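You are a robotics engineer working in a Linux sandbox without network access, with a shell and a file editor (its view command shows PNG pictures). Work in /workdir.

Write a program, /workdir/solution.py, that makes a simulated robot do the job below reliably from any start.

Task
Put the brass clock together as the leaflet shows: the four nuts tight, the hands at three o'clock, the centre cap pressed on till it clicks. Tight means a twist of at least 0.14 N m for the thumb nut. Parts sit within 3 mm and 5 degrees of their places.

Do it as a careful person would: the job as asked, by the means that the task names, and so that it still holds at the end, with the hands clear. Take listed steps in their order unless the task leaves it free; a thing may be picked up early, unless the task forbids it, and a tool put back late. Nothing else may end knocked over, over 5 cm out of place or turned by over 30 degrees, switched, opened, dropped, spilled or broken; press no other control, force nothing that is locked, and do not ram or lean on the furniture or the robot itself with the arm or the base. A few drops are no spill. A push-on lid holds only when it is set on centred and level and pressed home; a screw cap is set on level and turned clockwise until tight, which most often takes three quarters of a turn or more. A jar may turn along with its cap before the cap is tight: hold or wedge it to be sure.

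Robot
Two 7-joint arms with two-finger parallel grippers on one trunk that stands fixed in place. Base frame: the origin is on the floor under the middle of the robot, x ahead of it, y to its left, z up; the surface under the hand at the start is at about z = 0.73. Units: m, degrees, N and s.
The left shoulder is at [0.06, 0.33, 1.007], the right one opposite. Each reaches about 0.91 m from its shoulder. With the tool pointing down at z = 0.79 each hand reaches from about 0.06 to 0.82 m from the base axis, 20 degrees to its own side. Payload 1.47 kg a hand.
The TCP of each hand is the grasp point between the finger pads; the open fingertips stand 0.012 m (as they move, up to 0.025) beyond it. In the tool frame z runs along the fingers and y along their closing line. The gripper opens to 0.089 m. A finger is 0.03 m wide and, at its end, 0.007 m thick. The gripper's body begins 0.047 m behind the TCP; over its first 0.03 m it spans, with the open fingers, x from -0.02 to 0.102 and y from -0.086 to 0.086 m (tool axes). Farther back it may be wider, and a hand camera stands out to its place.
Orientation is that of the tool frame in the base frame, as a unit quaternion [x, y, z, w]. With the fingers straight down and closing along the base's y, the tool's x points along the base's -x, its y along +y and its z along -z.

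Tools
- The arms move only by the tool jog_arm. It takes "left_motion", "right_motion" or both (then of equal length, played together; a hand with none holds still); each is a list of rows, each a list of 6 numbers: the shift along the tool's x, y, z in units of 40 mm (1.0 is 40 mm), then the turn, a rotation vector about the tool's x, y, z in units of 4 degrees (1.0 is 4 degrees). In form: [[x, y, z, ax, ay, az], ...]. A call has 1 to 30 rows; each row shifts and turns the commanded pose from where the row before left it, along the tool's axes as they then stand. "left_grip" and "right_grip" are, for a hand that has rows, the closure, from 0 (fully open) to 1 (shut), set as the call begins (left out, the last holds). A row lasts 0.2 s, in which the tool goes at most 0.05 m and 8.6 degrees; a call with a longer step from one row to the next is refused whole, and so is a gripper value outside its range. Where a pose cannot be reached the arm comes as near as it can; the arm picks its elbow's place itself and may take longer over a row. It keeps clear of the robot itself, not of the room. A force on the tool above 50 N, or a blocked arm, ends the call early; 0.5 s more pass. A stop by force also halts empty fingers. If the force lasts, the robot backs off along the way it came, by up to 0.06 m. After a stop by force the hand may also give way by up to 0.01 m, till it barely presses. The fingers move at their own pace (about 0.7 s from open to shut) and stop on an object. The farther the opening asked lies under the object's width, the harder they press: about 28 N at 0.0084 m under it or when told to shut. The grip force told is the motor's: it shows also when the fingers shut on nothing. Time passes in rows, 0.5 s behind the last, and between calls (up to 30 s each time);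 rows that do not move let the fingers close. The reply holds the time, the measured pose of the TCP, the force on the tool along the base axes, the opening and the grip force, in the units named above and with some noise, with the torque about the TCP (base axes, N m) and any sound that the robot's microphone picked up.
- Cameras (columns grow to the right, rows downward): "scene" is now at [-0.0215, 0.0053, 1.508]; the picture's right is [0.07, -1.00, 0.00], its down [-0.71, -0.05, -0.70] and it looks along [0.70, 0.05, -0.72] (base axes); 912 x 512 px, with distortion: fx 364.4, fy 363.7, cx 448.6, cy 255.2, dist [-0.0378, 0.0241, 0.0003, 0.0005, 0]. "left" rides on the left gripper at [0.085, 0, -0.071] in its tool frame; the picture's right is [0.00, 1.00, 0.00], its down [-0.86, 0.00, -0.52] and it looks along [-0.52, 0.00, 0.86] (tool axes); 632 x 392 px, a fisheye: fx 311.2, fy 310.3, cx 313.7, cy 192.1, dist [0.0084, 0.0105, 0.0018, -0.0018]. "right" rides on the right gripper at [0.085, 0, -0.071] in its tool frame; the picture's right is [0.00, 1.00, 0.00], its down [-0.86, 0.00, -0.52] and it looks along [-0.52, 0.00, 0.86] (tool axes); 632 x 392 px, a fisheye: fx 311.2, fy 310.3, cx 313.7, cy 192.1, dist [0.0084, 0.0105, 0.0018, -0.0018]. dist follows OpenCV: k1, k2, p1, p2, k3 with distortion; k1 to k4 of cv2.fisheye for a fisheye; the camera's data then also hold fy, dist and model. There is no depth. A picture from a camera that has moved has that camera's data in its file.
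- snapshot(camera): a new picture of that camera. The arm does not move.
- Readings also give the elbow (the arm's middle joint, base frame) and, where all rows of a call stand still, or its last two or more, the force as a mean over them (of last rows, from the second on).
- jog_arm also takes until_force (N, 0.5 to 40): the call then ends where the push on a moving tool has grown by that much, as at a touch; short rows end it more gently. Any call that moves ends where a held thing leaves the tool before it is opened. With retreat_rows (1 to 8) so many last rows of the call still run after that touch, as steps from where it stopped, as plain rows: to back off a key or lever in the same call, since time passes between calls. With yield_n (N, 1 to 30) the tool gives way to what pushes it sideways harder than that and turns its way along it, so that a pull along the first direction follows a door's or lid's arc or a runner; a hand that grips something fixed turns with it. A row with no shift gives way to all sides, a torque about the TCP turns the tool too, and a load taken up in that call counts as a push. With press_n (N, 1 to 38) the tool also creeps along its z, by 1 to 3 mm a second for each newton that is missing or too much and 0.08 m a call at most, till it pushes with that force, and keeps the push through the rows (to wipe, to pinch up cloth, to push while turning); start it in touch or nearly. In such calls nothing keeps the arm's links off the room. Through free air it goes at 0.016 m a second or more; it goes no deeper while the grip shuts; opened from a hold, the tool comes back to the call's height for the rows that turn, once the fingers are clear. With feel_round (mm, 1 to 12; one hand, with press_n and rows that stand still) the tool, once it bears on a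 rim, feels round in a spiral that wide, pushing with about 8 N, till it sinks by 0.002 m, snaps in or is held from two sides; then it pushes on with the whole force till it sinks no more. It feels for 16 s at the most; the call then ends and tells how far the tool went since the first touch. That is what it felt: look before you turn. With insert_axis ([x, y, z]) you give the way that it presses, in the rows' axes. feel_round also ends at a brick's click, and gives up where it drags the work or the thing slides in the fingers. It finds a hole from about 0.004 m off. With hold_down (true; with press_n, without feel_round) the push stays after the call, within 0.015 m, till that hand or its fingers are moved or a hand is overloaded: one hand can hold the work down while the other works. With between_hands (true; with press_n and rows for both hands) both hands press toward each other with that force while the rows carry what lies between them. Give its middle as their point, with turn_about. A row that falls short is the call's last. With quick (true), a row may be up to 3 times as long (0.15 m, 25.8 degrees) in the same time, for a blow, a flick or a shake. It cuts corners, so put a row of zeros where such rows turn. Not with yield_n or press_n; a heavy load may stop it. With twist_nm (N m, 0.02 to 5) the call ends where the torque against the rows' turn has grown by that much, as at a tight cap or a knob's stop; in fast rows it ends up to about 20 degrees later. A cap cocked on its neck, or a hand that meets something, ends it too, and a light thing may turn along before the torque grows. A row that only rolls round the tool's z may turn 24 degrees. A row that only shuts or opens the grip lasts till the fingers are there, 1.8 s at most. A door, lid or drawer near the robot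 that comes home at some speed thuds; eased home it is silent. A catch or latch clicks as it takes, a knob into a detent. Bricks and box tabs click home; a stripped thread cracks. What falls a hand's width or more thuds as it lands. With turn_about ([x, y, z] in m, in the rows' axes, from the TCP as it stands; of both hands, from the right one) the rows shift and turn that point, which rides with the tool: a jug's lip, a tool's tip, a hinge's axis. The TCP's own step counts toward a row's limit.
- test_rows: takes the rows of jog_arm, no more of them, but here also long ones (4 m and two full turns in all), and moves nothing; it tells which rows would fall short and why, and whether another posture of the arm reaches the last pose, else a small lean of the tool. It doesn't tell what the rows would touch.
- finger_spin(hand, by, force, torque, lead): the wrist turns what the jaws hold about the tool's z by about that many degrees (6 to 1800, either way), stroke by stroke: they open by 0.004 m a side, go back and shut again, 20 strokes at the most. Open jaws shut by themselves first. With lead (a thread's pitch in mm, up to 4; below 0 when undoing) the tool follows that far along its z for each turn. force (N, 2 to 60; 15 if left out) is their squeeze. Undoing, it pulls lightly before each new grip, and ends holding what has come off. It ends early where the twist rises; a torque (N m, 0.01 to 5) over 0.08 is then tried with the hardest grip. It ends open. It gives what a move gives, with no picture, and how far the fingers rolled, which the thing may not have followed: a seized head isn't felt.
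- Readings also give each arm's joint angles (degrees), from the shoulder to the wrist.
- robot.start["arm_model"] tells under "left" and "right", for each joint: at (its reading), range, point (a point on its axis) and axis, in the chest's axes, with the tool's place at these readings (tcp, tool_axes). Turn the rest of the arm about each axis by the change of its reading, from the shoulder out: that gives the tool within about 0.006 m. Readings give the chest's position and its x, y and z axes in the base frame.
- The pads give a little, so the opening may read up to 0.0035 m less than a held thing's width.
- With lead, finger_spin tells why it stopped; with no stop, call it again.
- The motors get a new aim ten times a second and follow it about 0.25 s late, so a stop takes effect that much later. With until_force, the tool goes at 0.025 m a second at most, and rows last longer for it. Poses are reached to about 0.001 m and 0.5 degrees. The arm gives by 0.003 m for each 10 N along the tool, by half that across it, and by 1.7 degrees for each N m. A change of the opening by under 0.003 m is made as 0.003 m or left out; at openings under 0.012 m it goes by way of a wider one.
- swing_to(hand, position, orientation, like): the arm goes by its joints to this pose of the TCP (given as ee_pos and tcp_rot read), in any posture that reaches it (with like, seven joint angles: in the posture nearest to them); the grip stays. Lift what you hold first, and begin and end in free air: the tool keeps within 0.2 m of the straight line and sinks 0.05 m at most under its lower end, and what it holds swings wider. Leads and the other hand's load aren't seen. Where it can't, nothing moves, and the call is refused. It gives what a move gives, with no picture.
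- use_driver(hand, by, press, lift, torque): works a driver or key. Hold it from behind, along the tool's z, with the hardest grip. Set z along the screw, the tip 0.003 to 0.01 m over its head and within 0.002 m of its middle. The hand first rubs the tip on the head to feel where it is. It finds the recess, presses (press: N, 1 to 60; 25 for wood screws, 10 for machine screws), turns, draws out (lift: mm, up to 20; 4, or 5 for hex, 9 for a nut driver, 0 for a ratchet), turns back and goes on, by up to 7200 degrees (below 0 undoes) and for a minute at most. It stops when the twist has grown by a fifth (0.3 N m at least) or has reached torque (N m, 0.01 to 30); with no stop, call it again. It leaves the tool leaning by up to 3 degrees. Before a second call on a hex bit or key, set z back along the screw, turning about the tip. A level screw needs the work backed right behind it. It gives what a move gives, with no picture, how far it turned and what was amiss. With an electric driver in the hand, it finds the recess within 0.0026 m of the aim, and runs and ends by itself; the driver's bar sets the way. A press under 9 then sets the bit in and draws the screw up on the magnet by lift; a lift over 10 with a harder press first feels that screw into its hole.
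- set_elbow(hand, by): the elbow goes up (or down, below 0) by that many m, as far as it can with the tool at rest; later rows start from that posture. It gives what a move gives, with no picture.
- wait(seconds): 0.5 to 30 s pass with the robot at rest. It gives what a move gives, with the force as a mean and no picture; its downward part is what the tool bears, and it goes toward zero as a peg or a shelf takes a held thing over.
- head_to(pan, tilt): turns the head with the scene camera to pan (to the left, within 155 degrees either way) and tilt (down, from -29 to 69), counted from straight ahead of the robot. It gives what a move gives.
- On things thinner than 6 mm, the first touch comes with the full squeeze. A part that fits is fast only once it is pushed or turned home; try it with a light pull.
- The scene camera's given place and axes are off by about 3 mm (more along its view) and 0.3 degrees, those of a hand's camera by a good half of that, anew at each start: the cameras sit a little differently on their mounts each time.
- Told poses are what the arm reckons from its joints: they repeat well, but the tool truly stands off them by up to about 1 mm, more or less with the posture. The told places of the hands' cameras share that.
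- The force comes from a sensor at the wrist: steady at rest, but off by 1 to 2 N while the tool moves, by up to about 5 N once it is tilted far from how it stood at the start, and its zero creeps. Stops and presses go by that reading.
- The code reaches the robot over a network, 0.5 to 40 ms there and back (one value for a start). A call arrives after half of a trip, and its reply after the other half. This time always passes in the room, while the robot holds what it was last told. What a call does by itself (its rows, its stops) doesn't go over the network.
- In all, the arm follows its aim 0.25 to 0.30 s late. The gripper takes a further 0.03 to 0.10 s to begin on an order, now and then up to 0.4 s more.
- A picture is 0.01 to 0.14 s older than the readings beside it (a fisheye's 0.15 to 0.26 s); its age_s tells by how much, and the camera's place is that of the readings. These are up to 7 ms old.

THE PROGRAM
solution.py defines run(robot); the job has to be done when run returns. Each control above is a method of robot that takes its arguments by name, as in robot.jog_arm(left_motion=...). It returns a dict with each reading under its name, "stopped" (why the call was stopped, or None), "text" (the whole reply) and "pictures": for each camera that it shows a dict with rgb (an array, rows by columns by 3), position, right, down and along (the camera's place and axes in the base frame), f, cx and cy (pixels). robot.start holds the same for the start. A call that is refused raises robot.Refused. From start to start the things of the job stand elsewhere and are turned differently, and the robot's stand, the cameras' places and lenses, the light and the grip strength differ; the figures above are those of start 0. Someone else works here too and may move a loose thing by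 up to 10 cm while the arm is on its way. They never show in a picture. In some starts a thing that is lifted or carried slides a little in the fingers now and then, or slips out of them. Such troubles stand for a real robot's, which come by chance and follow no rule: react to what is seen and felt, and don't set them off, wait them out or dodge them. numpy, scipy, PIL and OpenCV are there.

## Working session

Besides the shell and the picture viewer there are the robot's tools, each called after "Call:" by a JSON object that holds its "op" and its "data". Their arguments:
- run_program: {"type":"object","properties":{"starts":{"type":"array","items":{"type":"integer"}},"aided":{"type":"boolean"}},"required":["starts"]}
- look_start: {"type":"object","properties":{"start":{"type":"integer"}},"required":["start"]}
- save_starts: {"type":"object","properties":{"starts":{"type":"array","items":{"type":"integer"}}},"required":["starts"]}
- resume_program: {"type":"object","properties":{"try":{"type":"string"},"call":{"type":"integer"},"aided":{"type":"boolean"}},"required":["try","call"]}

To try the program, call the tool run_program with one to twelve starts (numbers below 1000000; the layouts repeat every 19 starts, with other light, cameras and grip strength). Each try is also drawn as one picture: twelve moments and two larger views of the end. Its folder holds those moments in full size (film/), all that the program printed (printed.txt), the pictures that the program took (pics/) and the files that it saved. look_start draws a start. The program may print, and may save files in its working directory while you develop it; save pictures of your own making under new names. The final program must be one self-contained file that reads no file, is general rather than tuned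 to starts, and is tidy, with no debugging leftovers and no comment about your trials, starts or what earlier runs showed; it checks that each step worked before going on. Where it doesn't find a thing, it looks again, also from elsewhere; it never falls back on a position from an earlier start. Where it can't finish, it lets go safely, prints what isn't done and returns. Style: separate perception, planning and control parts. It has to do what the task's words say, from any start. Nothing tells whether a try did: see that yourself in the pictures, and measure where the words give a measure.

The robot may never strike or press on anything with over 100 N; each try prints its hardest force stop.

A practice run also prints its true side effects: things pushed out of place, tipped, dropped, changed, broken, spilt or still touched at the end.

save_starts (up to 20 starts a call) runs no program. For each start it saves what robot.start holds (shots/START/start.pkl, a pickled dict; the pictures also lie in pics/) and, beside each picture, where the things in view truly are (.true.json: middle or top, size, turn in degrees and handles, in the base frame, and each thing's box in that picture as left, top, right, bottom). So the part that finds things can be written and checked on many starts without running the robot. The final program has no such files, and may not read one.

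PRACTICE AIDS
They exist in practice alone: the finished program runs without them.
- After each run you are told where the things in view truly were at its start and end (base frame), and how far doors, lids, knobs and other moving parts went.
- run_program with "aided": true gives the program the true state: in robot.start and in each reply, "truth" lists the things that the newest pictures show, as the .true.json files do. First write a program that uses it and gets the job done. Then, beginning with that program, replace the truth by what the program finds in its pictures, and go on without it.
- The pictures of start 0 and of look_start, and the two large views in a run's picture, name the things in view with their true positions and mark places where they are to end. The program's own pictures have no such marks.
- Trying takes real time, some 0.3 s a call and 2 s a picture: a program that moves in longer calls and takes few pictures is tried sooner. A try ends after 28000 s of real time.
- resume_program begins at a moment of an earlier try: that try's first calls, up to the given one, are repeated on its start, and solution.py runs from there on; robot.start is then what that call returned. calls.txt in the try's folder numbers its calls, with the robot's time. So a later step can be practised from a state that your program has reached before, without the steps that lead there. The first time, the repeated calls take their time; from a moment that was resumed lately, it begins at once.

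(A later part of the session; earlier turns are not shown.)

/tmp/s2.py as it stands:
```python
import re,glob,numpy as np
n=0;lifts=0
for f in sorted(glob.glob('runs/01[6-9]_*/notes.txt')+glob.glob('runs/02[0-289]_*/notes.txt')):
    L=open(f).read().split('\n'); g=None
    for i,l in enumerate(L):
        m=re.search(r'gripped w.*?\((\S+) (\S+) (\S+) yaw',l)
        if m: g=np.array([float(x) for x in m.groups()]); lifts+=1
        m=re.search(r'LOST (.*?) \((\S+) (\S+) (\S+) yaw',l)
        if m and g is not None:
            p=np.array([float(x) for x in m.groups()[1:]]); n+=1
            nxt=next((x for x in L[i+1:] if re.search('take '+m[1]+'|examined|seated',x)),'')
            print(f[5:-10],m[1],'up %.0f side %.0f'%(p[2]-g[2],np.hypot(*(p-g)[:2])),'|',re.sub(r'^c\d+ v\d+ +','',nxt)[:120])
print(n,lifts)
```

```bash
cd /workdir && ls runs/030_start205 runs/030_start205/film && ls runs/030_start205/pics | wc -l && cat /tmp/show.py; cat dev/lib.py | head -120; cat dev/devaid.py; tail -5 runs/030_start205/calls.txt | cut -c1-400
```

```text
runs/030_start205:
calls.txt
film
film.png
pics
printed.txt
solution.py

runs/030_start205/film:
00_0s.png
01_63s.png
02_117s.png
03_189s.png
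04_303s.png
05_466s.png
06_763s.png
07_943s.png
08_1305s.png
09_1687s.png
10_2076s.png
11_2515s.png
376
import sys,re
run,a,b,skip=sys.argv[1],int(sys.argv[2]),int(sys.argv[3]),sys.argv[4]
n=0
for l in open('/workdir/runs/%s/log.txt'%run):
    if l[0]!=' ':
        n=int(l.split()[0])
        if a<=n<=b: print(l.strip()[:110],end=' ')
    elif a<=n<=b:
        ps=[p.strip() for p in l.split('|')]
        print('::',' | '.join(re.sub(r'^(left|right)_','',p) for p in ps if not p.startswith(skip) and not any(w in p for w in ('time_s','torque:','gripper_force','mean force','tcp_rot')))[:420])
"""dev helper: loads the source modules into one namespace, plus drawing aids"""
import glob, pickle, json, sys
import numpy as np, cv2
np.set_printoptions(suppress=True,linewidth=200,precision=2,threshold=200)
for _f in sorted(glob.glob('/workdir/dev/src/*.py')):
    exec(compile(open(_f).read(),_f,'exec'),globals())
def pk(run,name): return pickle.load(open(glob.glob('/workdir/runs/%03d_*'%run)[0]+'/'+name+'.pkl','rb'))
def save(name,im): cv2.imwrite(name,im[:,:,::-1])
def gam(im,g=0.6): return (255*(im/255.)**g).astype(np.uint8)
def grid(ims,n):
    h=max(i.shape[0] for i in ims); w=max(i.shape[1] for i in ims)
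    W=np.zeros((h*((len(ims)+n-1)//n),w*n,3),np.uint8)
    for i,im in enumerate(ims):
        if im.ndim==2: im=np.dstack([im]*3)
        W[(i//n)*h:(i//n)*h+im.shape[0],(i%n)*w:(i%n)*w+im.shape[1]]=im
    return W
def zoom(v,P,half=50,k=4,pts=(),g=0.75,label=None):
    """crop of view v around world point P with overlays [(uv,colour)]"""
    u=np.round(v.project(np.array(P,float))).astype(int)
    im=cv2.copyMakeBorder(v.rgb,400,400,400,400,cv2.BORDER_CONSTANT)[u[1]+400-half:u[1]+400+half,u[0]+400-half:u[0]+400+half]
    im=gam(cv2.resize(im,None,fx=k,fy=k,interpolation=cv2.INTER_CUBIC),g)
    for uv,col in pts:
        for q in (uv-u+half+0.5)*k-0.5: cv2.circle(im,(int(q[0]*16),int(q[1]*16)),16,col,-1,cv2.LINE_AA,4)
    if label: cv2.putText(im,label,(3,14),0,0.45,(255,255,255),1,cv2.LINE_AA)
    return im
def overlay(v,shape,T,half=50,k=4,others=(),P=None,label=None):
    e=visible_edges(v,shape,T,others); m=match_edges(v,e,1.5); good=m.found&(np.abs(m.offset)<0.8); uv=v.project(e.points)
    return zoom(v,apply(T,shape.cloud.mean(0)) if P is None else P,half,k,[(uv[good],(0,255,0)),(uv[~good],(255,0,0))],label=label)
def top(v,T,z,half,res=0.15):
    a=np.arange(half,-half,-res); A,B=np.meshgrid(a,a,indexing='ij')
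    uv=v.project(apply(T,np.stack([A,B,np.full_like(A,z)],-1))).astype(np.float32)
    return cv2.remap(v.rgb,uv[...,0],uv[...,1],cv2.INTER_CUBIC)
CAL9=frame(turn(np.degrees([0.00118664,0.00325112,-0.00099745])),[-0.509,-0.410,0.312])
def v3(name,fix=None):
    d=pk(3,name); c=d['pic']; s=d['read']
    h=min(('left','right'),key=lambda h:np.linalg.norm(np.array(c['position'])-s[h+'_ee_pos']))
    return mkview(c,(CAL9 if h=='left' else np.eye(4)) if fix is None else fix)
def mkview(c,fix=np.eye(4)): return View(c,told_pose(c)@inverse(MOUNT0),MOUNT0,fix,89.)
MOUNT0=frame(turn([0,-31.15,0])@np.array([[0,-1.,0],[1,0,0],[0,0,1]]),[85,0,-70.5])
def pstr(T): return '(%.2f %.2f %.2f yaw %.2f tilt %.2f)'%(*T[:3,3],yaw_of(T),tilt_of(T))
def tune(make,p0,groups,sig=0.35,free=(3,3,0.3,0,0,0),psig=1.5,reaches=(3,2,1.5,1.5)):
    """fits shape parameters; groups=[(views,pose,others)], each view may shift by sig mm"""
    from scipy.spatial import cKDTree
    names=list(p0); x=np.array([p0[k] for k in names],float); x0=x.copy()
    obs=[(g,v,(G[2] if len(G)>2 else ())) for g,G in enumerate(groups) for v in G[0]]
    n=len(x); N=n+6*len(groups)+3*len(obs); y=np.zeros(N); y[:n]=x
    S=np.r_[np.full(n,psig),np.tile(np.maximum(free,1e-3),len(groups)),np.full(3*len(obs),max(sig,1e-3))]
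    def pose(y,i):
        g=obs[i][0]; T=groups[g][1]; o=n+6*len(groups)+3*i
        return shifted(nudged(T,y[n+6*g:n+6*g+6],T),y[o:o+3])
    for reach in reaches:
        sh=make(**dict(zip(names,y[:n]))); alts=[make(**dict(zip(names,y[:n]+0.15*e))) for e in np.eye(n)]
        H=np.diag(1/S**2); b=-(y-np.r_[x0,np.zeros(N-n)])/S**2; sup=[]
        for i,(g,v,oth) in enumerate(obs):
            T=pose(y,i); e=visible_edges(v,sh,T,oth); m=match_edges(v,e,reach); w=edge_weights(m,reach)/0.7**2; J=np.zeros((len(w),N)); own=apply(inverse(T),e.points)
            if not len(w): continue
            for k,a in enumerate(alts):
                ea=a.edges(apply(inverse(T),v.eye)); d,j=cKDTree(ea.points).query(own); dv=ea.points[j]-own; dv-=ea.along[j]*np.sum(dv*ea.along[j],1)[:,None]
                J[:,k]=np.where(norm(dv)<0.4,np.sum((v.project(apply(T,own+dv))-m.pixels)*m.normal,1)/0.15,0)
            for k in list(range(n+6*g,n+6*g+6))+list(range(n+6*len(groups)+3*i,n+6*len(groups)+3*i+3)):
                y2=y.copy(); y2[k]+=0.01; J[:,k]=np.sum((v.project(apply(pose(y2,i),own))-m.pixels)*m.normal,1)/0.01
            H+=J.T@(w[:,None]*J); b+=J.T@(w*m.offset); sup.append(np.mean(m.found&(abs(m.offset)<0.9)))
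        y=y+np.linalg.solve(H,b)
    sd=np.sqrt(np.diag(np.linalg.inv(H)))
    print(' '.join('%s=%.2f(%.2f)'%(k,a,s) for k,a,s in zip(names,y,sd)),'| support %.2f'%np.mean(sup))
    return dict(zip(names,y[:n])),make(**dict(zip(names,y[:n]))),[pose(y,i) for i in range(len(obs))]
def note(*a): pass
def rv(run,i):
    d=pk(run,'v%03d'%i); pic=dict(d['meta']); pic['rgb']=cv2.imdecode(d['png'],1)
    v=View(pic,d['tool'],d['mount'],d['fix'],d['opening']); v.d=d; v.poses=d['poses']; return v
def bench_of(v):
    b=Bench(); named={t.name:t for t in b.things}
    class A: pose=v.tool
    named.update({'left':A,'right':A,None:None})
    for n,(c,p) in v.d['things'].items(): named[n].carrier,named[n].place=named[c],p
    b.named=named
    return b
def rv(run,i):
    d=pickle.load(open(glob.glob('/workdir/runs/'+('%03d_*'%run if isinstance(run,int) else '%03d_start%d'%run))[0]+'/v%03d.pkl'%i,'rb')); pic=dict(d['meta']); pic['rgb']=cv2.imdecode(d['png'],1)
    v=View(pic,d['tool'],d['mount'],d['fix'],d['opening']); v.d=d; v.poses=d['poses']; v.pic=pic; return v
def nviews(run): return len(glob.glob('/workdir/runs/%03d_start%d/v*.pkl'%run))
def raw(run,i): return pickle.load(open('/workdir/runs/%03d_start%d/v%03d.pkl'%(*run,i),'rb'))
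def lab(im,t):
    im=im.copy(); cv2.putText(im,t,(3,14),0,0.45,(255,255,255),1,cv2.LINE_AA); return im
def tr(v,word): return [(t['name'],[round(1000*c) for c in t['centre']],t['yaw'],t['tilt']) for t in (v.d if hasattr(v,'d') else v)['truth'] or [] if word in t['name']]
import re
def events(run,word):
    out=[]
    for l in open('/workdir/runs/%03d_start%d/notes.txt'%run):
        m=re.match(r'c(\d+) v(-?\d+) +(.*)',l)
        if m and m.group(3).startswith(word): out.append((int(m.group(2)),m.group(3)))
    return out
CAL=pickle.load(open('/workdir/dev/cal19.pkl','rb'))
def rvc(run,i):
    v=rv(run,i)
    if run[0]==19: v.fix=CAL[run[1],v.d['side']]
    return v
# ---- development aids (not in the final program) ----
import pickle, base64, time as _time
np.set_printoptions(suppress=True, linewidth=200, precision=2)
DEV = {"calls": 0, "done": [], "views": 0, "t": 0.0}
class DevStop(Exception): pass
class DevRobot:
    def __init__(self, robot):
        self._r = robot; self.start = robot.start; self.Refused = robot.Refused
        if DEV_STATE:
            fake = dict(position=[0, 0, 0], right=[1, 0, 0], down=[0, 1, 0], along=[0, 0, 1])
            self.start = dict(robot.wait(seconds=0.5), pictures={"left": fake, "right": fake})
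    def __getattr__(self, name):
        def call(**kw):
            DEV["calls"] += 1
            r = getattr(self._r, name)(**kw)
            DEV["t"] = r.get("time_s", DEV["t"])
            if r.get("truth"): DEV["truth"] = r["truth"]
            log = open("log.txt", "a"); log.write("%d %s %s\n   %s\n" % (DEV["calls"], name, {k: (len(v) if k.endswith("motion") else v) for k, v in kw.items()}, _brief(r["text"]))); log.close()
            for word in ("heard",):
                if word in r["text"]: note("  SOUND", [l for l in r["text"].split("\n") if word in l][0][:120])
            return r
        return call
def _brief(text):
    return " | ".join(l for l in text.split("\n") if not any(w in l for w in ("elbow:", "chest", "head pan", "truth", "allow a turn")))[:1500]
def _fmt(a):
    if isinstance(a, Fit): return "%s s%.2f n%d" % (_fmt(a.pose), a.support, a.count)
    if isinstance(a, np.ndarray) and a.shape == (4, 4): return "(%.2f %.2f %.2f yaw %.2f%s)" % (*a[:3, 3], yaw_of(a), " tilt %.1f" % tilt_of(a) if tilt_of(a) > 0.05 else "")
    if isinstance(a, np.ndarray): return "[" + " ".join("%.2f" % x for x in a.ravel()) + "]"
    if isinstance(a, float): return "%.2f" % a
    return str(a)
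def note(*a):
    with open("notes.txt", "a") as f: f.write("c%d v%d " % (DEV["calls"], DEV["views"] - 1) + " ".join(_fmt(x) for x in a) + "\n")
def _things(maker):
    return {t.name: (getattr(t.carrier, "name", None) or getattr(t.carrier, "side", None), t.place) for t in maker.bench.things}
def dev_view(arm, picture, view):
    meta = {k: v for k, v in picture.items() if k != "rgb"}
    maker = DEV["maker"]
    pickle.dump({"meta": meta, "call": DEV["calls"], "side": arm.side, "tool": view.tool, "mount": arm.mount, "fix": view.fix, "opening": view.opening,
                 "things": _things(maker), "poses": {t.name: t.pose for t in maker.bench.things}, "truth": DEV.get("truth"), "png": cv2.imencode(".png", picture["rgb"])[1]}, open("v%03d.pkl" % DEV["views"], "wb"))
    DEV["views"] += 1
def _key(name): return re.sub(r"^(put on the|screw on) ", "", name).replace(" ", "_")
def dev_steps(maker, steps):
    def wrapped(name, step):
        def call():
            step(); dev_done(maker, name)
        return call
    steps = [(n, wrapped(n, s)) for n, s in steps if n not in DEV["done"] and _key(n) not in DEV_SKIP]
    names = [_key(n) for n, _ in steps]
    return steps[:names.index(DEV_UNTIL) + 1] if DEV_UNTIL in names else steps
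def dev_done(maker, name):
    DEV["done"].append(name)
    note("== done", name, "t=%.0f" % DEV["t"])
    state = {"dev": {k: DEV[k] for k in ("calls", "done", "views")}, "things": _things(maker), "seats": {t.name: t.seat for t in maker.bench.things}, "table": maker.bench.table.maps if maker.bench.table else None,
             "arms": {s: {k: v for k, v in vars(a).items() if k not in ("robot", "reply")} for s, a in maker.rig.arms.items()}}
    pickle.dump(state, open("state_%s.pkl" % _key(name), "wb"))
def dev_restore(maker):
    DEV["maker"] = maker
    attempt = maker.attempt
    def guarded(step):
        try: return attempt(step)
        except Exception:
            import traceback; note("CRASH", traceback.format_exc()); raise
    maker.attempt = guarded
    if not DEV_STATE: return
    import zlib
    state = pickle.loads(zlib.decompress(base64.b64decode(DEV_STATE)))
    DEV.update(state["dev"]); DEV["calls"] += 1
    named = {t.name: t for t in maker.bench.things}; named.update(maker.rig.arms); named[None] = None
    for n, (c, p) in state["things"].items(): named[n].carrier, named[n].place = named[c], squared_up(p)
    if state["table"]: maker.bench.table = TableTop.__new__(TableTop); maker.bench.table.maps = state["table"]
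    for s, v in state["arms"].items(): vars(maker.rig.arms[s]).update(v)
    for n, p in state.get("seats", {}).items(): named[n].seat = p
1225 2508.4 s jog_arm
1226 2509.4 s wait
1227 2510.4 s wait
1228 2514.2 s jog_arm
1229 2515.1 s swing_to
```

View /workdir/runs/030_start205/film.png

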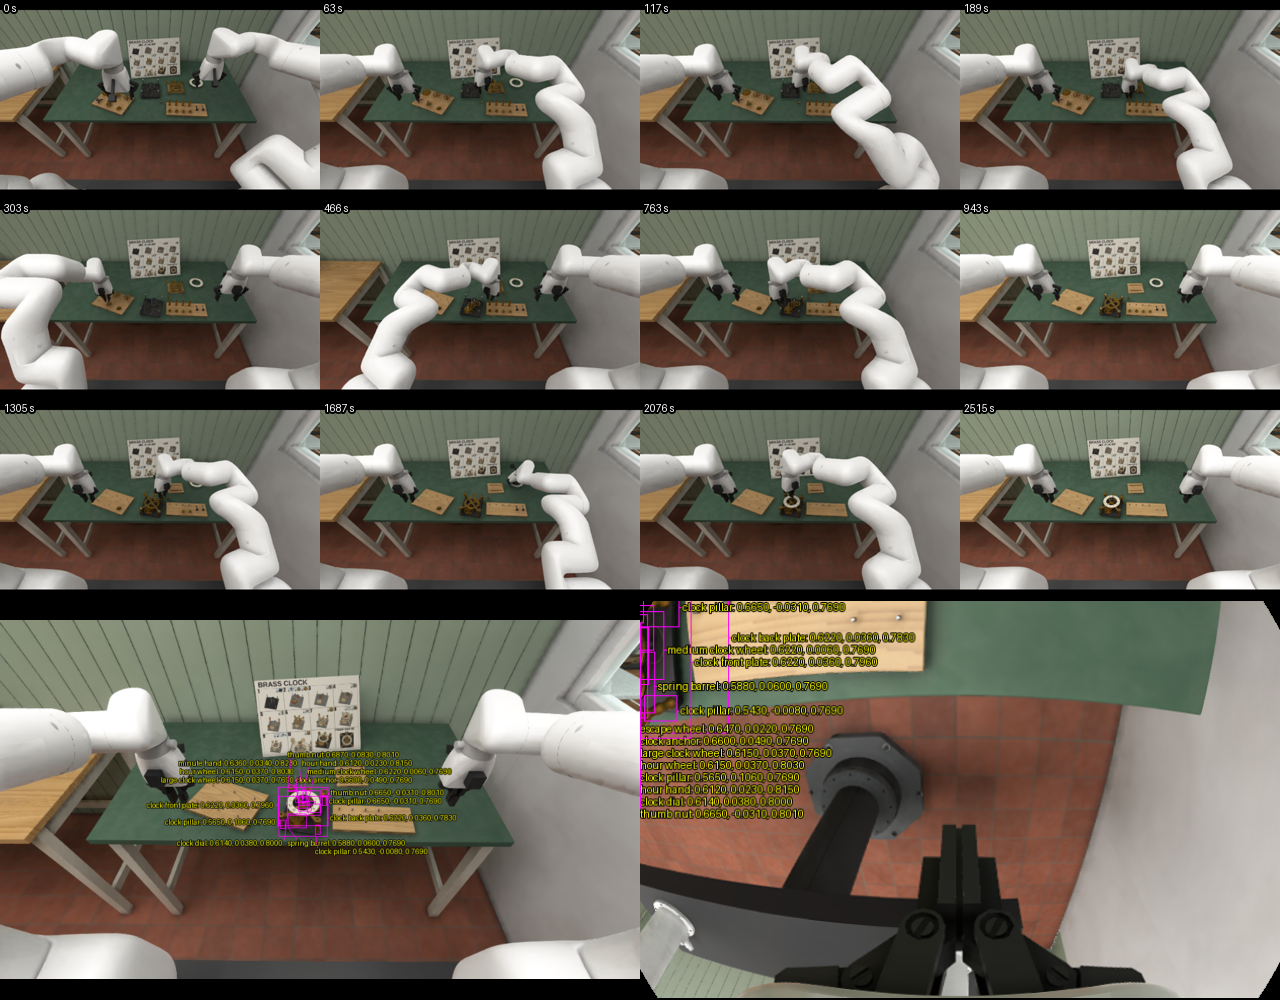

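```bash
cd /workdir && ls runs/030_start205/pics | head -8; cat runs/030_start205/pics/$(ls runs/030_start205/pics | grep json | sed -n 5p); echo; cat > /tmp/pg.py <<'EOF'
import sys,glob,cv2,numpy as np,os
run=sys.argv[1]; a,b=int(sys.argv[2]),int(sys.argv[3]); n=int(sys.argv[4]); sc=float(sys.argv[5]); step=int(sys.argv[6]) if len(sys.argv)>6 else 1
fs=sorted(glob.glob('/workdir/runs/%s/pics/*.png'%run)+glob.glob('/workdir/runs/%s/pics/*.jpg'%run),key=lambda f:int(os.path.basename(f).split('_')[0]))[a:b or None:step]
ims=[]
for f in fs:
    im=cv2.imread(f); im=(255*(im/255.)**0.75).astype(np.uint8); im=cv2.resize(im,(int(632*sc),int(392*sc)),interpolation=cv2.INTER_AREA)
    cv2.putText(im,os.path.basename(f)[:-4],(3,14),0,0.45,(255,255,255),1,cv2.LINE_AA); ims.append(im)
h,w=ims[0].shape[:2]; W=np.zeros((h*((len(ims)+n-1)//n),w*n,3),np.uint8)
for i,im in enumerate(ims): W[i//n*h:i//n*h+h,i%n*w:i%n*w+w]=im
cv2.imwrite('/tmp/a.png',W); print(len(fs))
EOF
python /tmp/pg.py 030_start205 3 33 5 0.5
```

```text
000_left.json
000_left.png
000_right.json
000_right.png
000_scene.json
000_scene.png
006_left.json
006_left.png
{"position": [0.5674, 0.2996, 1.0793], "right": [0.0002, -1.0, -0.0015], "down": [-0.9824, 0.0001, -0.1871], "along": [0.1871, 0.0015, -0.9824], "f": 311.2, "cx": 313.7, "cy": 192.1, "fy": 310.3, "dist": [0.0084, 0.0105, 0.0018, -0.0018], "model": "fisheye", "age_s": 0.19}
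30
```

View /tmp/a.png

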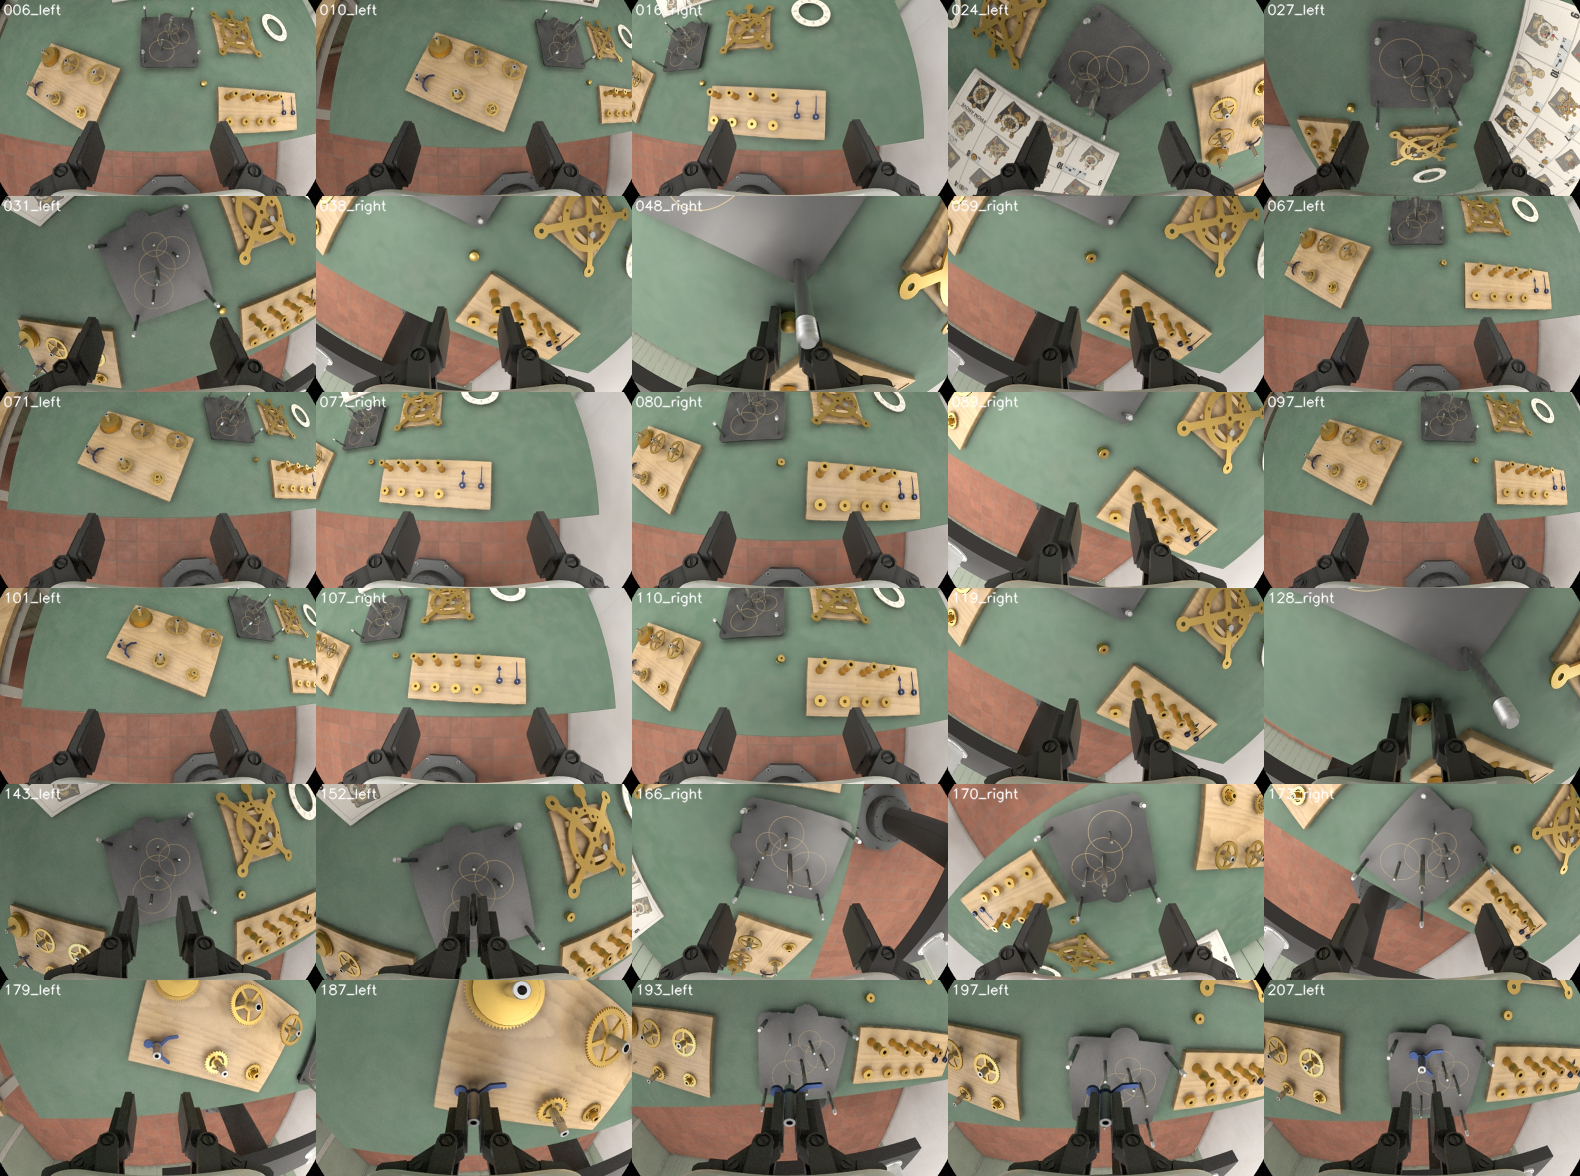

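```bash
cd /workdir && ls runs/030_start207/pics/*.png | wc -l; ls runs/030_start208/pics/*.png | wc -l;  python /tmp/pg.py 030_start207 100 130 5 0.5
```

```text
158
104
30
```

View /tmp/a.png

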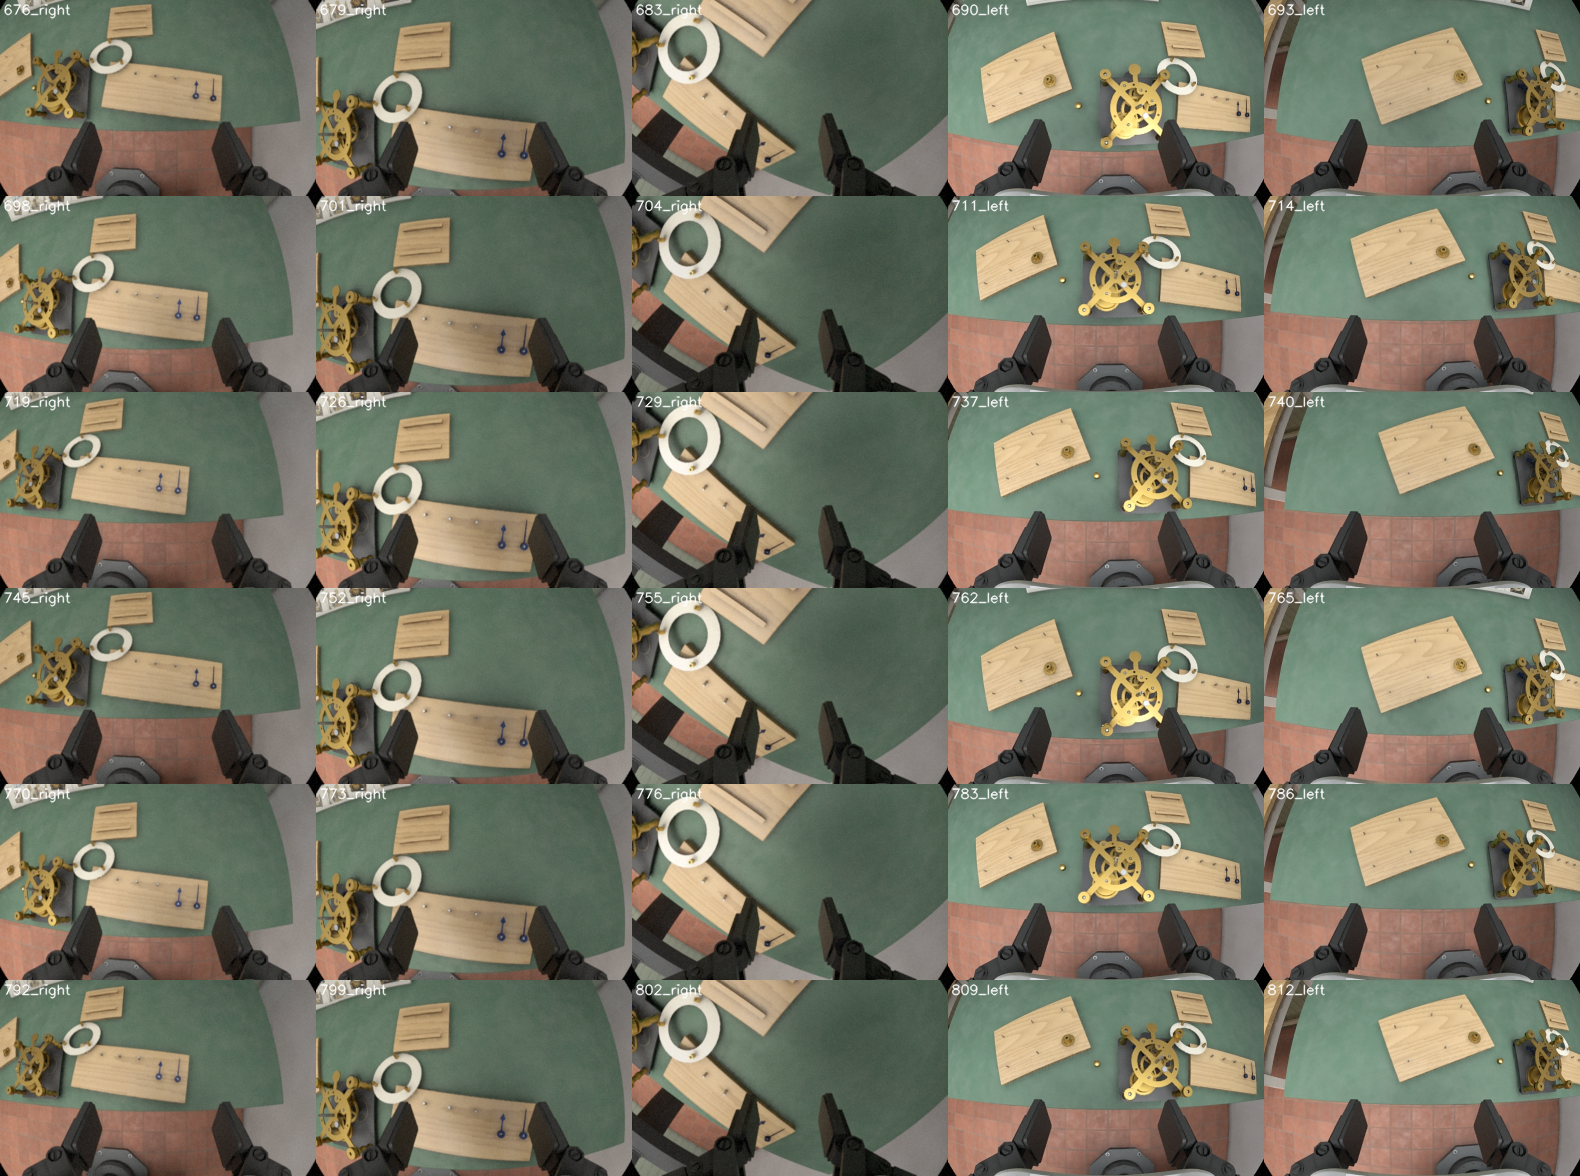

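```bash
cd /workdir && python /tmp/pg.py 030_start208 74 104 5 0.5; cp /tmp/a.png /tmp/b.png; python /tmp/pg.py 030_start207 88 100 4 0.62
```

```text
30
12
```

View /tmp/b.png

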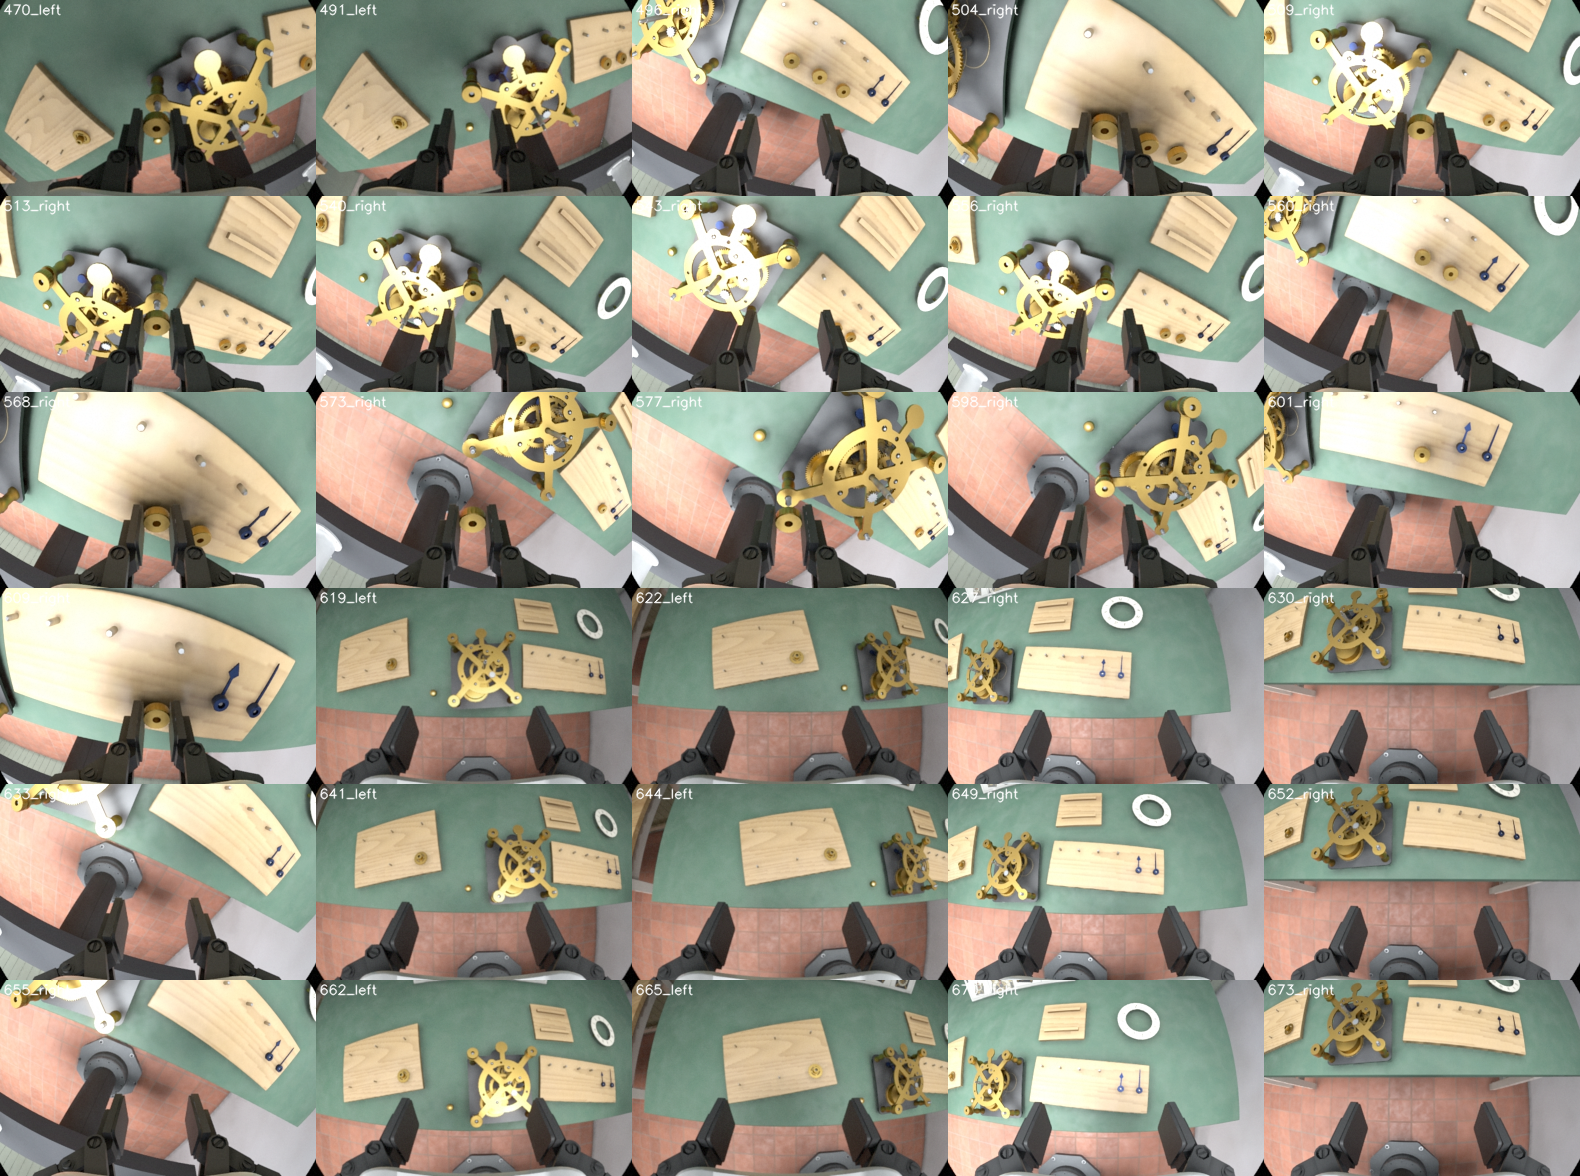

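View /tmp/a.png

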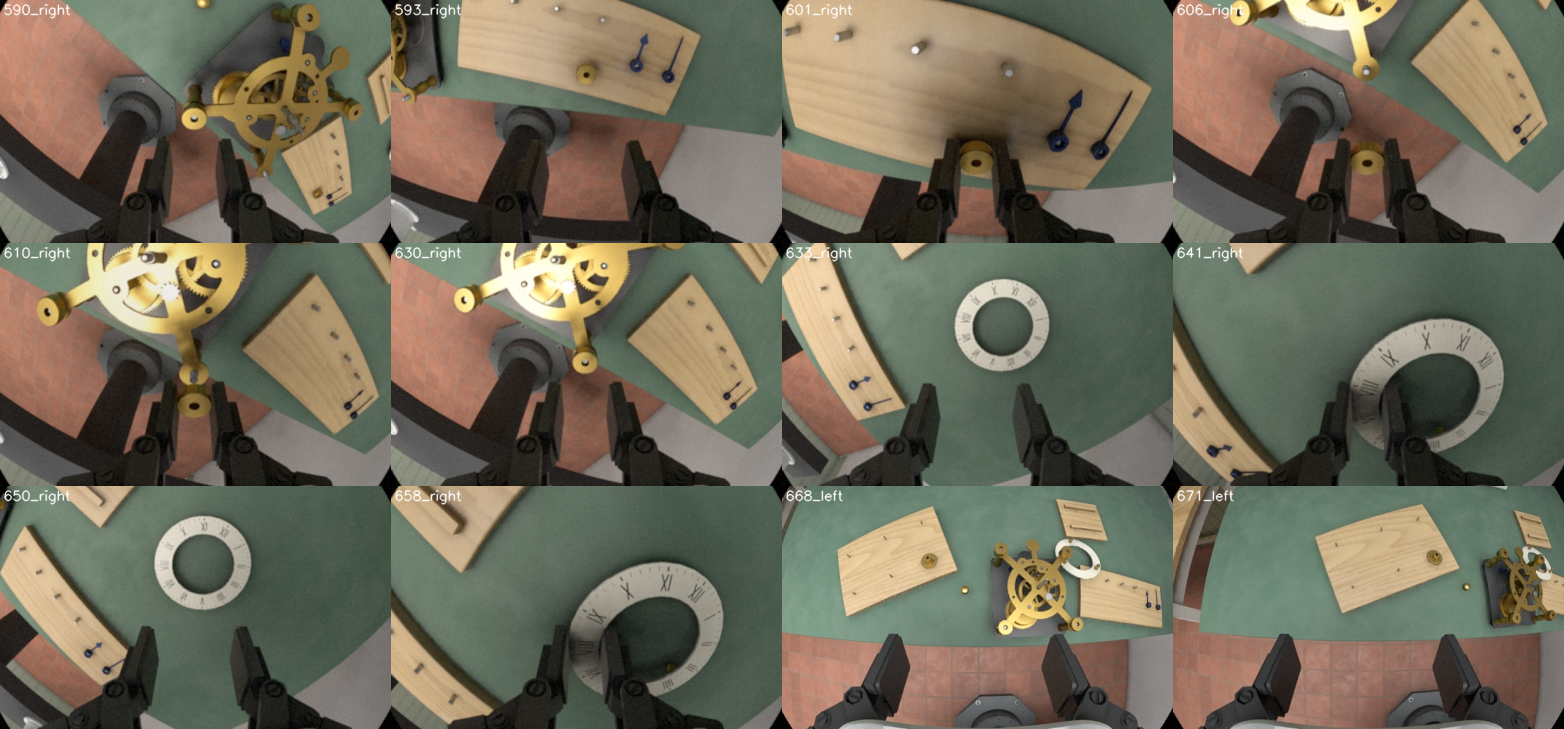

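```bash
cd /workdir && python /tmp/s2.py 2>&1 | tail -40 | cut -c1-200; sed -n '606,616p' runs/030_start208/calls.txt | tr '\n' ';'; echo; cat dev/x_drop2.py; cat dev/ed.py; nproc; free -g | head -2
```

```text
019_start11 anchor up 105 side 381 | take anchor right yaw 107 lean 0 (559.42 -80.55 730.00 yaw 22.21) s0.20 n119 [4.00 3.35 -0.00]
019_start11 nut 1 up 110 side 1 | seated 0.86 74 (0.13 0.08 -0.89 yaw -0.00)
019_start4 nut 2 up 27 side 0 | seated 0.96 74 (-0.10 0.26 0.45 yaw -0.00)
019_start4 dial up 75 side 384 | seated 0.35 100 (-0.01 -0.05 1.58 yaw -3.28)
019_start6 pillar 2 up 30 side 1 | take pillar 2 right yaw 45 lean 0 (634.44 -148.17 730.03 yaw -0.11) s0.52 n54 [-2.85 -4.31 0.03]
019_start7 dial up 67 side 349 | seated 0.66 108 (0.07 -0.25 0.16 yaw 0.00)
020_start11 dial up 91 side 45 | take dial right yaw 1 lean 18 (768.00 -292.82 729.70 yaw 30.98) s0.97 n370 [-1.40 -0.08 -0.09]
020_start11 pillar 1 up 29 side 0 | take pillar 1 right yaw -0 lean 6 (719.78 -326.73 730.01 yaw 0.00) s0.40 n60 [1.03 0.44 -0.00]
021_start14 barrel up 108 side 1 | take barrel left yaw 13 lean 6 (775.64 423.75 743.88 yaw 12.96) s0.89 n200 [-0.10 -0.13 -0.12]
021_start14 large wheel up 28 side 0 | take large wheel left yaw -2 lean 12 (795.75 331.98 744.09 yaw 12.96) s0.92 n159 [-1.30 0.50 0.09]
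021_start14 nut 3 up 59 side 306 | seated 0.61 74 (-0.01 -0.11 6.03 yaw -0.00)
022_start15 large wheel up 107 side 1 | take large wheel left yaw -7 lean 0 (713.52 293.52 744.01 yaw -22.45) s0.43 n159 [-3.65 -0.61 0.01]
022_start16 medium wheel up 91 side 1 | take medium wheel left yaw 2 lean 24 (854.30 290.88 743.98 yaw 32.01) s0.29 n139 [11.27 -1.09 -0.02]
022_start17 nut 3 up 30 side 0 | take nut 3 right yaw 22 lean 0 (579.68 -198.92 743.93 yaw -7.56) s0.92 n73 [-0.50 -0.41 -0.07]
028_start101 anchor up 107 side 375 | examined anchor (618.36 217.66 743.65 yaw -177.57 tilt 101.8) s0.78 n531 middle [628.36 198.10 739.05] heading -63
028_start101 anchor up 30 side 1 | take anchor left yaw -96 lean -5 (597.75 493.42 742.69 yaw 146.23 tilt 100.8) s0.24 n189 [0.34 -0.75 -0.00]
028_start104 cap up 12 side 104 | seated 0.74 175 (-0.02 -0.05 -0.38 yaw -2.56)
028_start104 dial up 119 side 0 | take dial right yaw 23 lean 0 (762.29 -316.70 729.99 yaw -110.97) s0.11 n370 [-10.03 -4.78 -0.01]
028_start105 pillar 3 up 109 side 93 | examined pillar 3 (633.58 -170.33 750.97 yaw 10.28 tilt 90.9) s0.87 n229 middle [656.16 -166.25 750.62] heading 10
028_start109 anchor up 88 side 1 | examined anchor (684.73 403.10 744.40 yaw -65.76 tilt 0.7) s0.68 n506 middle [684.67 402.85 766.85] heading -105
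028_start109 nut 1 up 28 side 0 | take nut 1 left yaw -79 lean -0 (619.08 -81.33 730.07 yaw 40.70) s0.85 n74 [-1.14 0.08 0.07]
028_start109 nut 2 up 31 side 1 | take nut 2 right yaw 41 lean -0 (600.04 -180.10 744.02 yaw -4.30) s0.89 n74 [-0.08 1.03 0.02]
028_start109 nut 4 up 97 side 1 | take nut 4 right yaw 11 lean -0 (594.68 -270.90 743.97 yaw -4.30) s0.89 n73 [1.07 0.03 -0.03]
029_start109 nut 1 up 30 side 0 | take nut 1 right yaw 41 lean -0 (605.13 -139.84 744.02 yaw -4.30) s0.86 n73 [1.42 -3.49 0.02]
029_start109 nut 1 up 29 side 0 | take nut 1 left yaw -79 lean -0 (621.29 -81.32 730.07 yaw 10.70) s0.90 n73 [0.06 -0.05 0.07]
25 795
606 1315.0 s jog_arm;607 1316.0 s wait;608 1316.0 s snapshot;609 1318.3 s jog_arm;610 1319.6 s swing_to;611 1322.0 s jog_arm;612 1323.0 s wait;613 1323.0 s snapshot;614 1325.5 s jog_arm;615 1326.5 s wait;616 1326.5 s snapshot;

DROP_RATE = RATE
_lift, _dropped = Handler.lift, set()
def _dropping_lift(self, arm):
    _lift(self, arm)
    part = self.rig.held_by(arm)
    if part is None or part.name in _dropped or not re.search(PATTERN, part.name): return
    _dropped.add(part.name)
    rng = np.random.default_rng([int(abs(x) * 10) for x in part.pose[:2, 3]])
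    if rng.uniform() > DROP_RATE: return
    off = rng.uniform(1.0, 3.5) * heading(rng.uniform(0, 360))
    arm.move(nudged(arm.aim, [*off, *rng.normal(0, 1.5, 2), 0], part.pose))
    arm.set_jaws(part.grip.width + 10)
    arm.set_jaws(0)
    arm.rest(1.0)
    self.rig.look(arm)
    note("DROP", part.name, off, [(np.round(1000 * np.array(t["centre"])).tolist(), t["tilt"]) for t in DEV.get("truth") or [] if part.name in t["name"]])
    raise Setback("dropped for the test")
Handler.lift = _dropping_lift
_attempt = Clockmaker.attempt
def _going_on(self, step):
    if not _attempt(self, step):
        note("GAVE UP")
        _attempt(self, self.clear_away)
    return True
Clockmaker.attempt = _going_on
def sub(p,a,b,n=1):
    p='/workdir/dev/src/'+p.replace('.py','')+'.py'; s=open(p).read(); assert a in s,(p,a); open(p,'w').write(s.replace(a,b) if n==0 else s.replace(a,b,n))
def between(p,a,b,new):
    p='/workdir/dev/src/'+p.replace('.py','')+'.py'; s=open(p).read(); i=s.index(a); j=s.index(b,i) if b else len(s); open(p,'w').write(s[:i]+new+s[j:])
2
               total        used        free      shared  buff/cache   available
Mem:               3           0           3           0           0           3
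```

```bash
cd /workdir && cat runs/0{19,20,21,22,25,26,27,28,30}_*/printed.txt 2>/dev/null | grep Setback | sed 's/[0-9]//g' | cut -c1-70 | sort | uniq -c | sort -rn | head -24; grep -l "back plate is not" runs/*/printed.txt | tr '\n' ' '; for s in 200 207; do python /tmp/pg.py 030_start$s 3 15 6 0.42 >/dev/null; cp /tmp/a.png /tmp/a$s.png; done; python -c "
import cv2,numpy as np
cv2.imwrite('/tmp/a.png',np.vstack([cv2.imread('/tmp/a200.png'),cv2.imread('/tmp/a207.png')]))"
```

```text
     58 Setback: it found no way there; nothing moved
     49 Setback: no arm can carry the nut 
     38 Setback: the right arm fell short of its target
     26 Setback: the pillar  is not where it was
     25 Setback: the back plate is not where it was
     22 Setback: the anchor is not where it was
     17 Setback: the nut  is not where it was
     17 Setback: the left arm fell short of its target
     17 Setback: the anchor does not go on
     16 Setback: the large wheel is not where it was
     15 Setback: the medium wheel is not where it was
     14 Setback: the dial is not where it was
     14 Setback: the cap has not clicked
     14 Setback: nut  has not come tight
     13 Setback: dropped for the test
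     12 Setback: what the right hand held has slipped out
     11 Setback: the minute hand is not to be seen
     11 Setback: the barrel is not where it was
     10 Setback: what the left hand held has slipped out
     10 Setback: there is no room for the dial
     10 Setback: the hands do not stay at three o'clock
      9 Setback: no arm can carry the medium wheel
      9 Setback: no arm can carry the large wheel
      9 Setback: no arm can carry the barrel
runs/019_start1/printed.txt runs/019_start2/printed.txt runs/019_start5/printed.txt runs/019_start7/printed.txt runs/019_start8/printed.txt 
```

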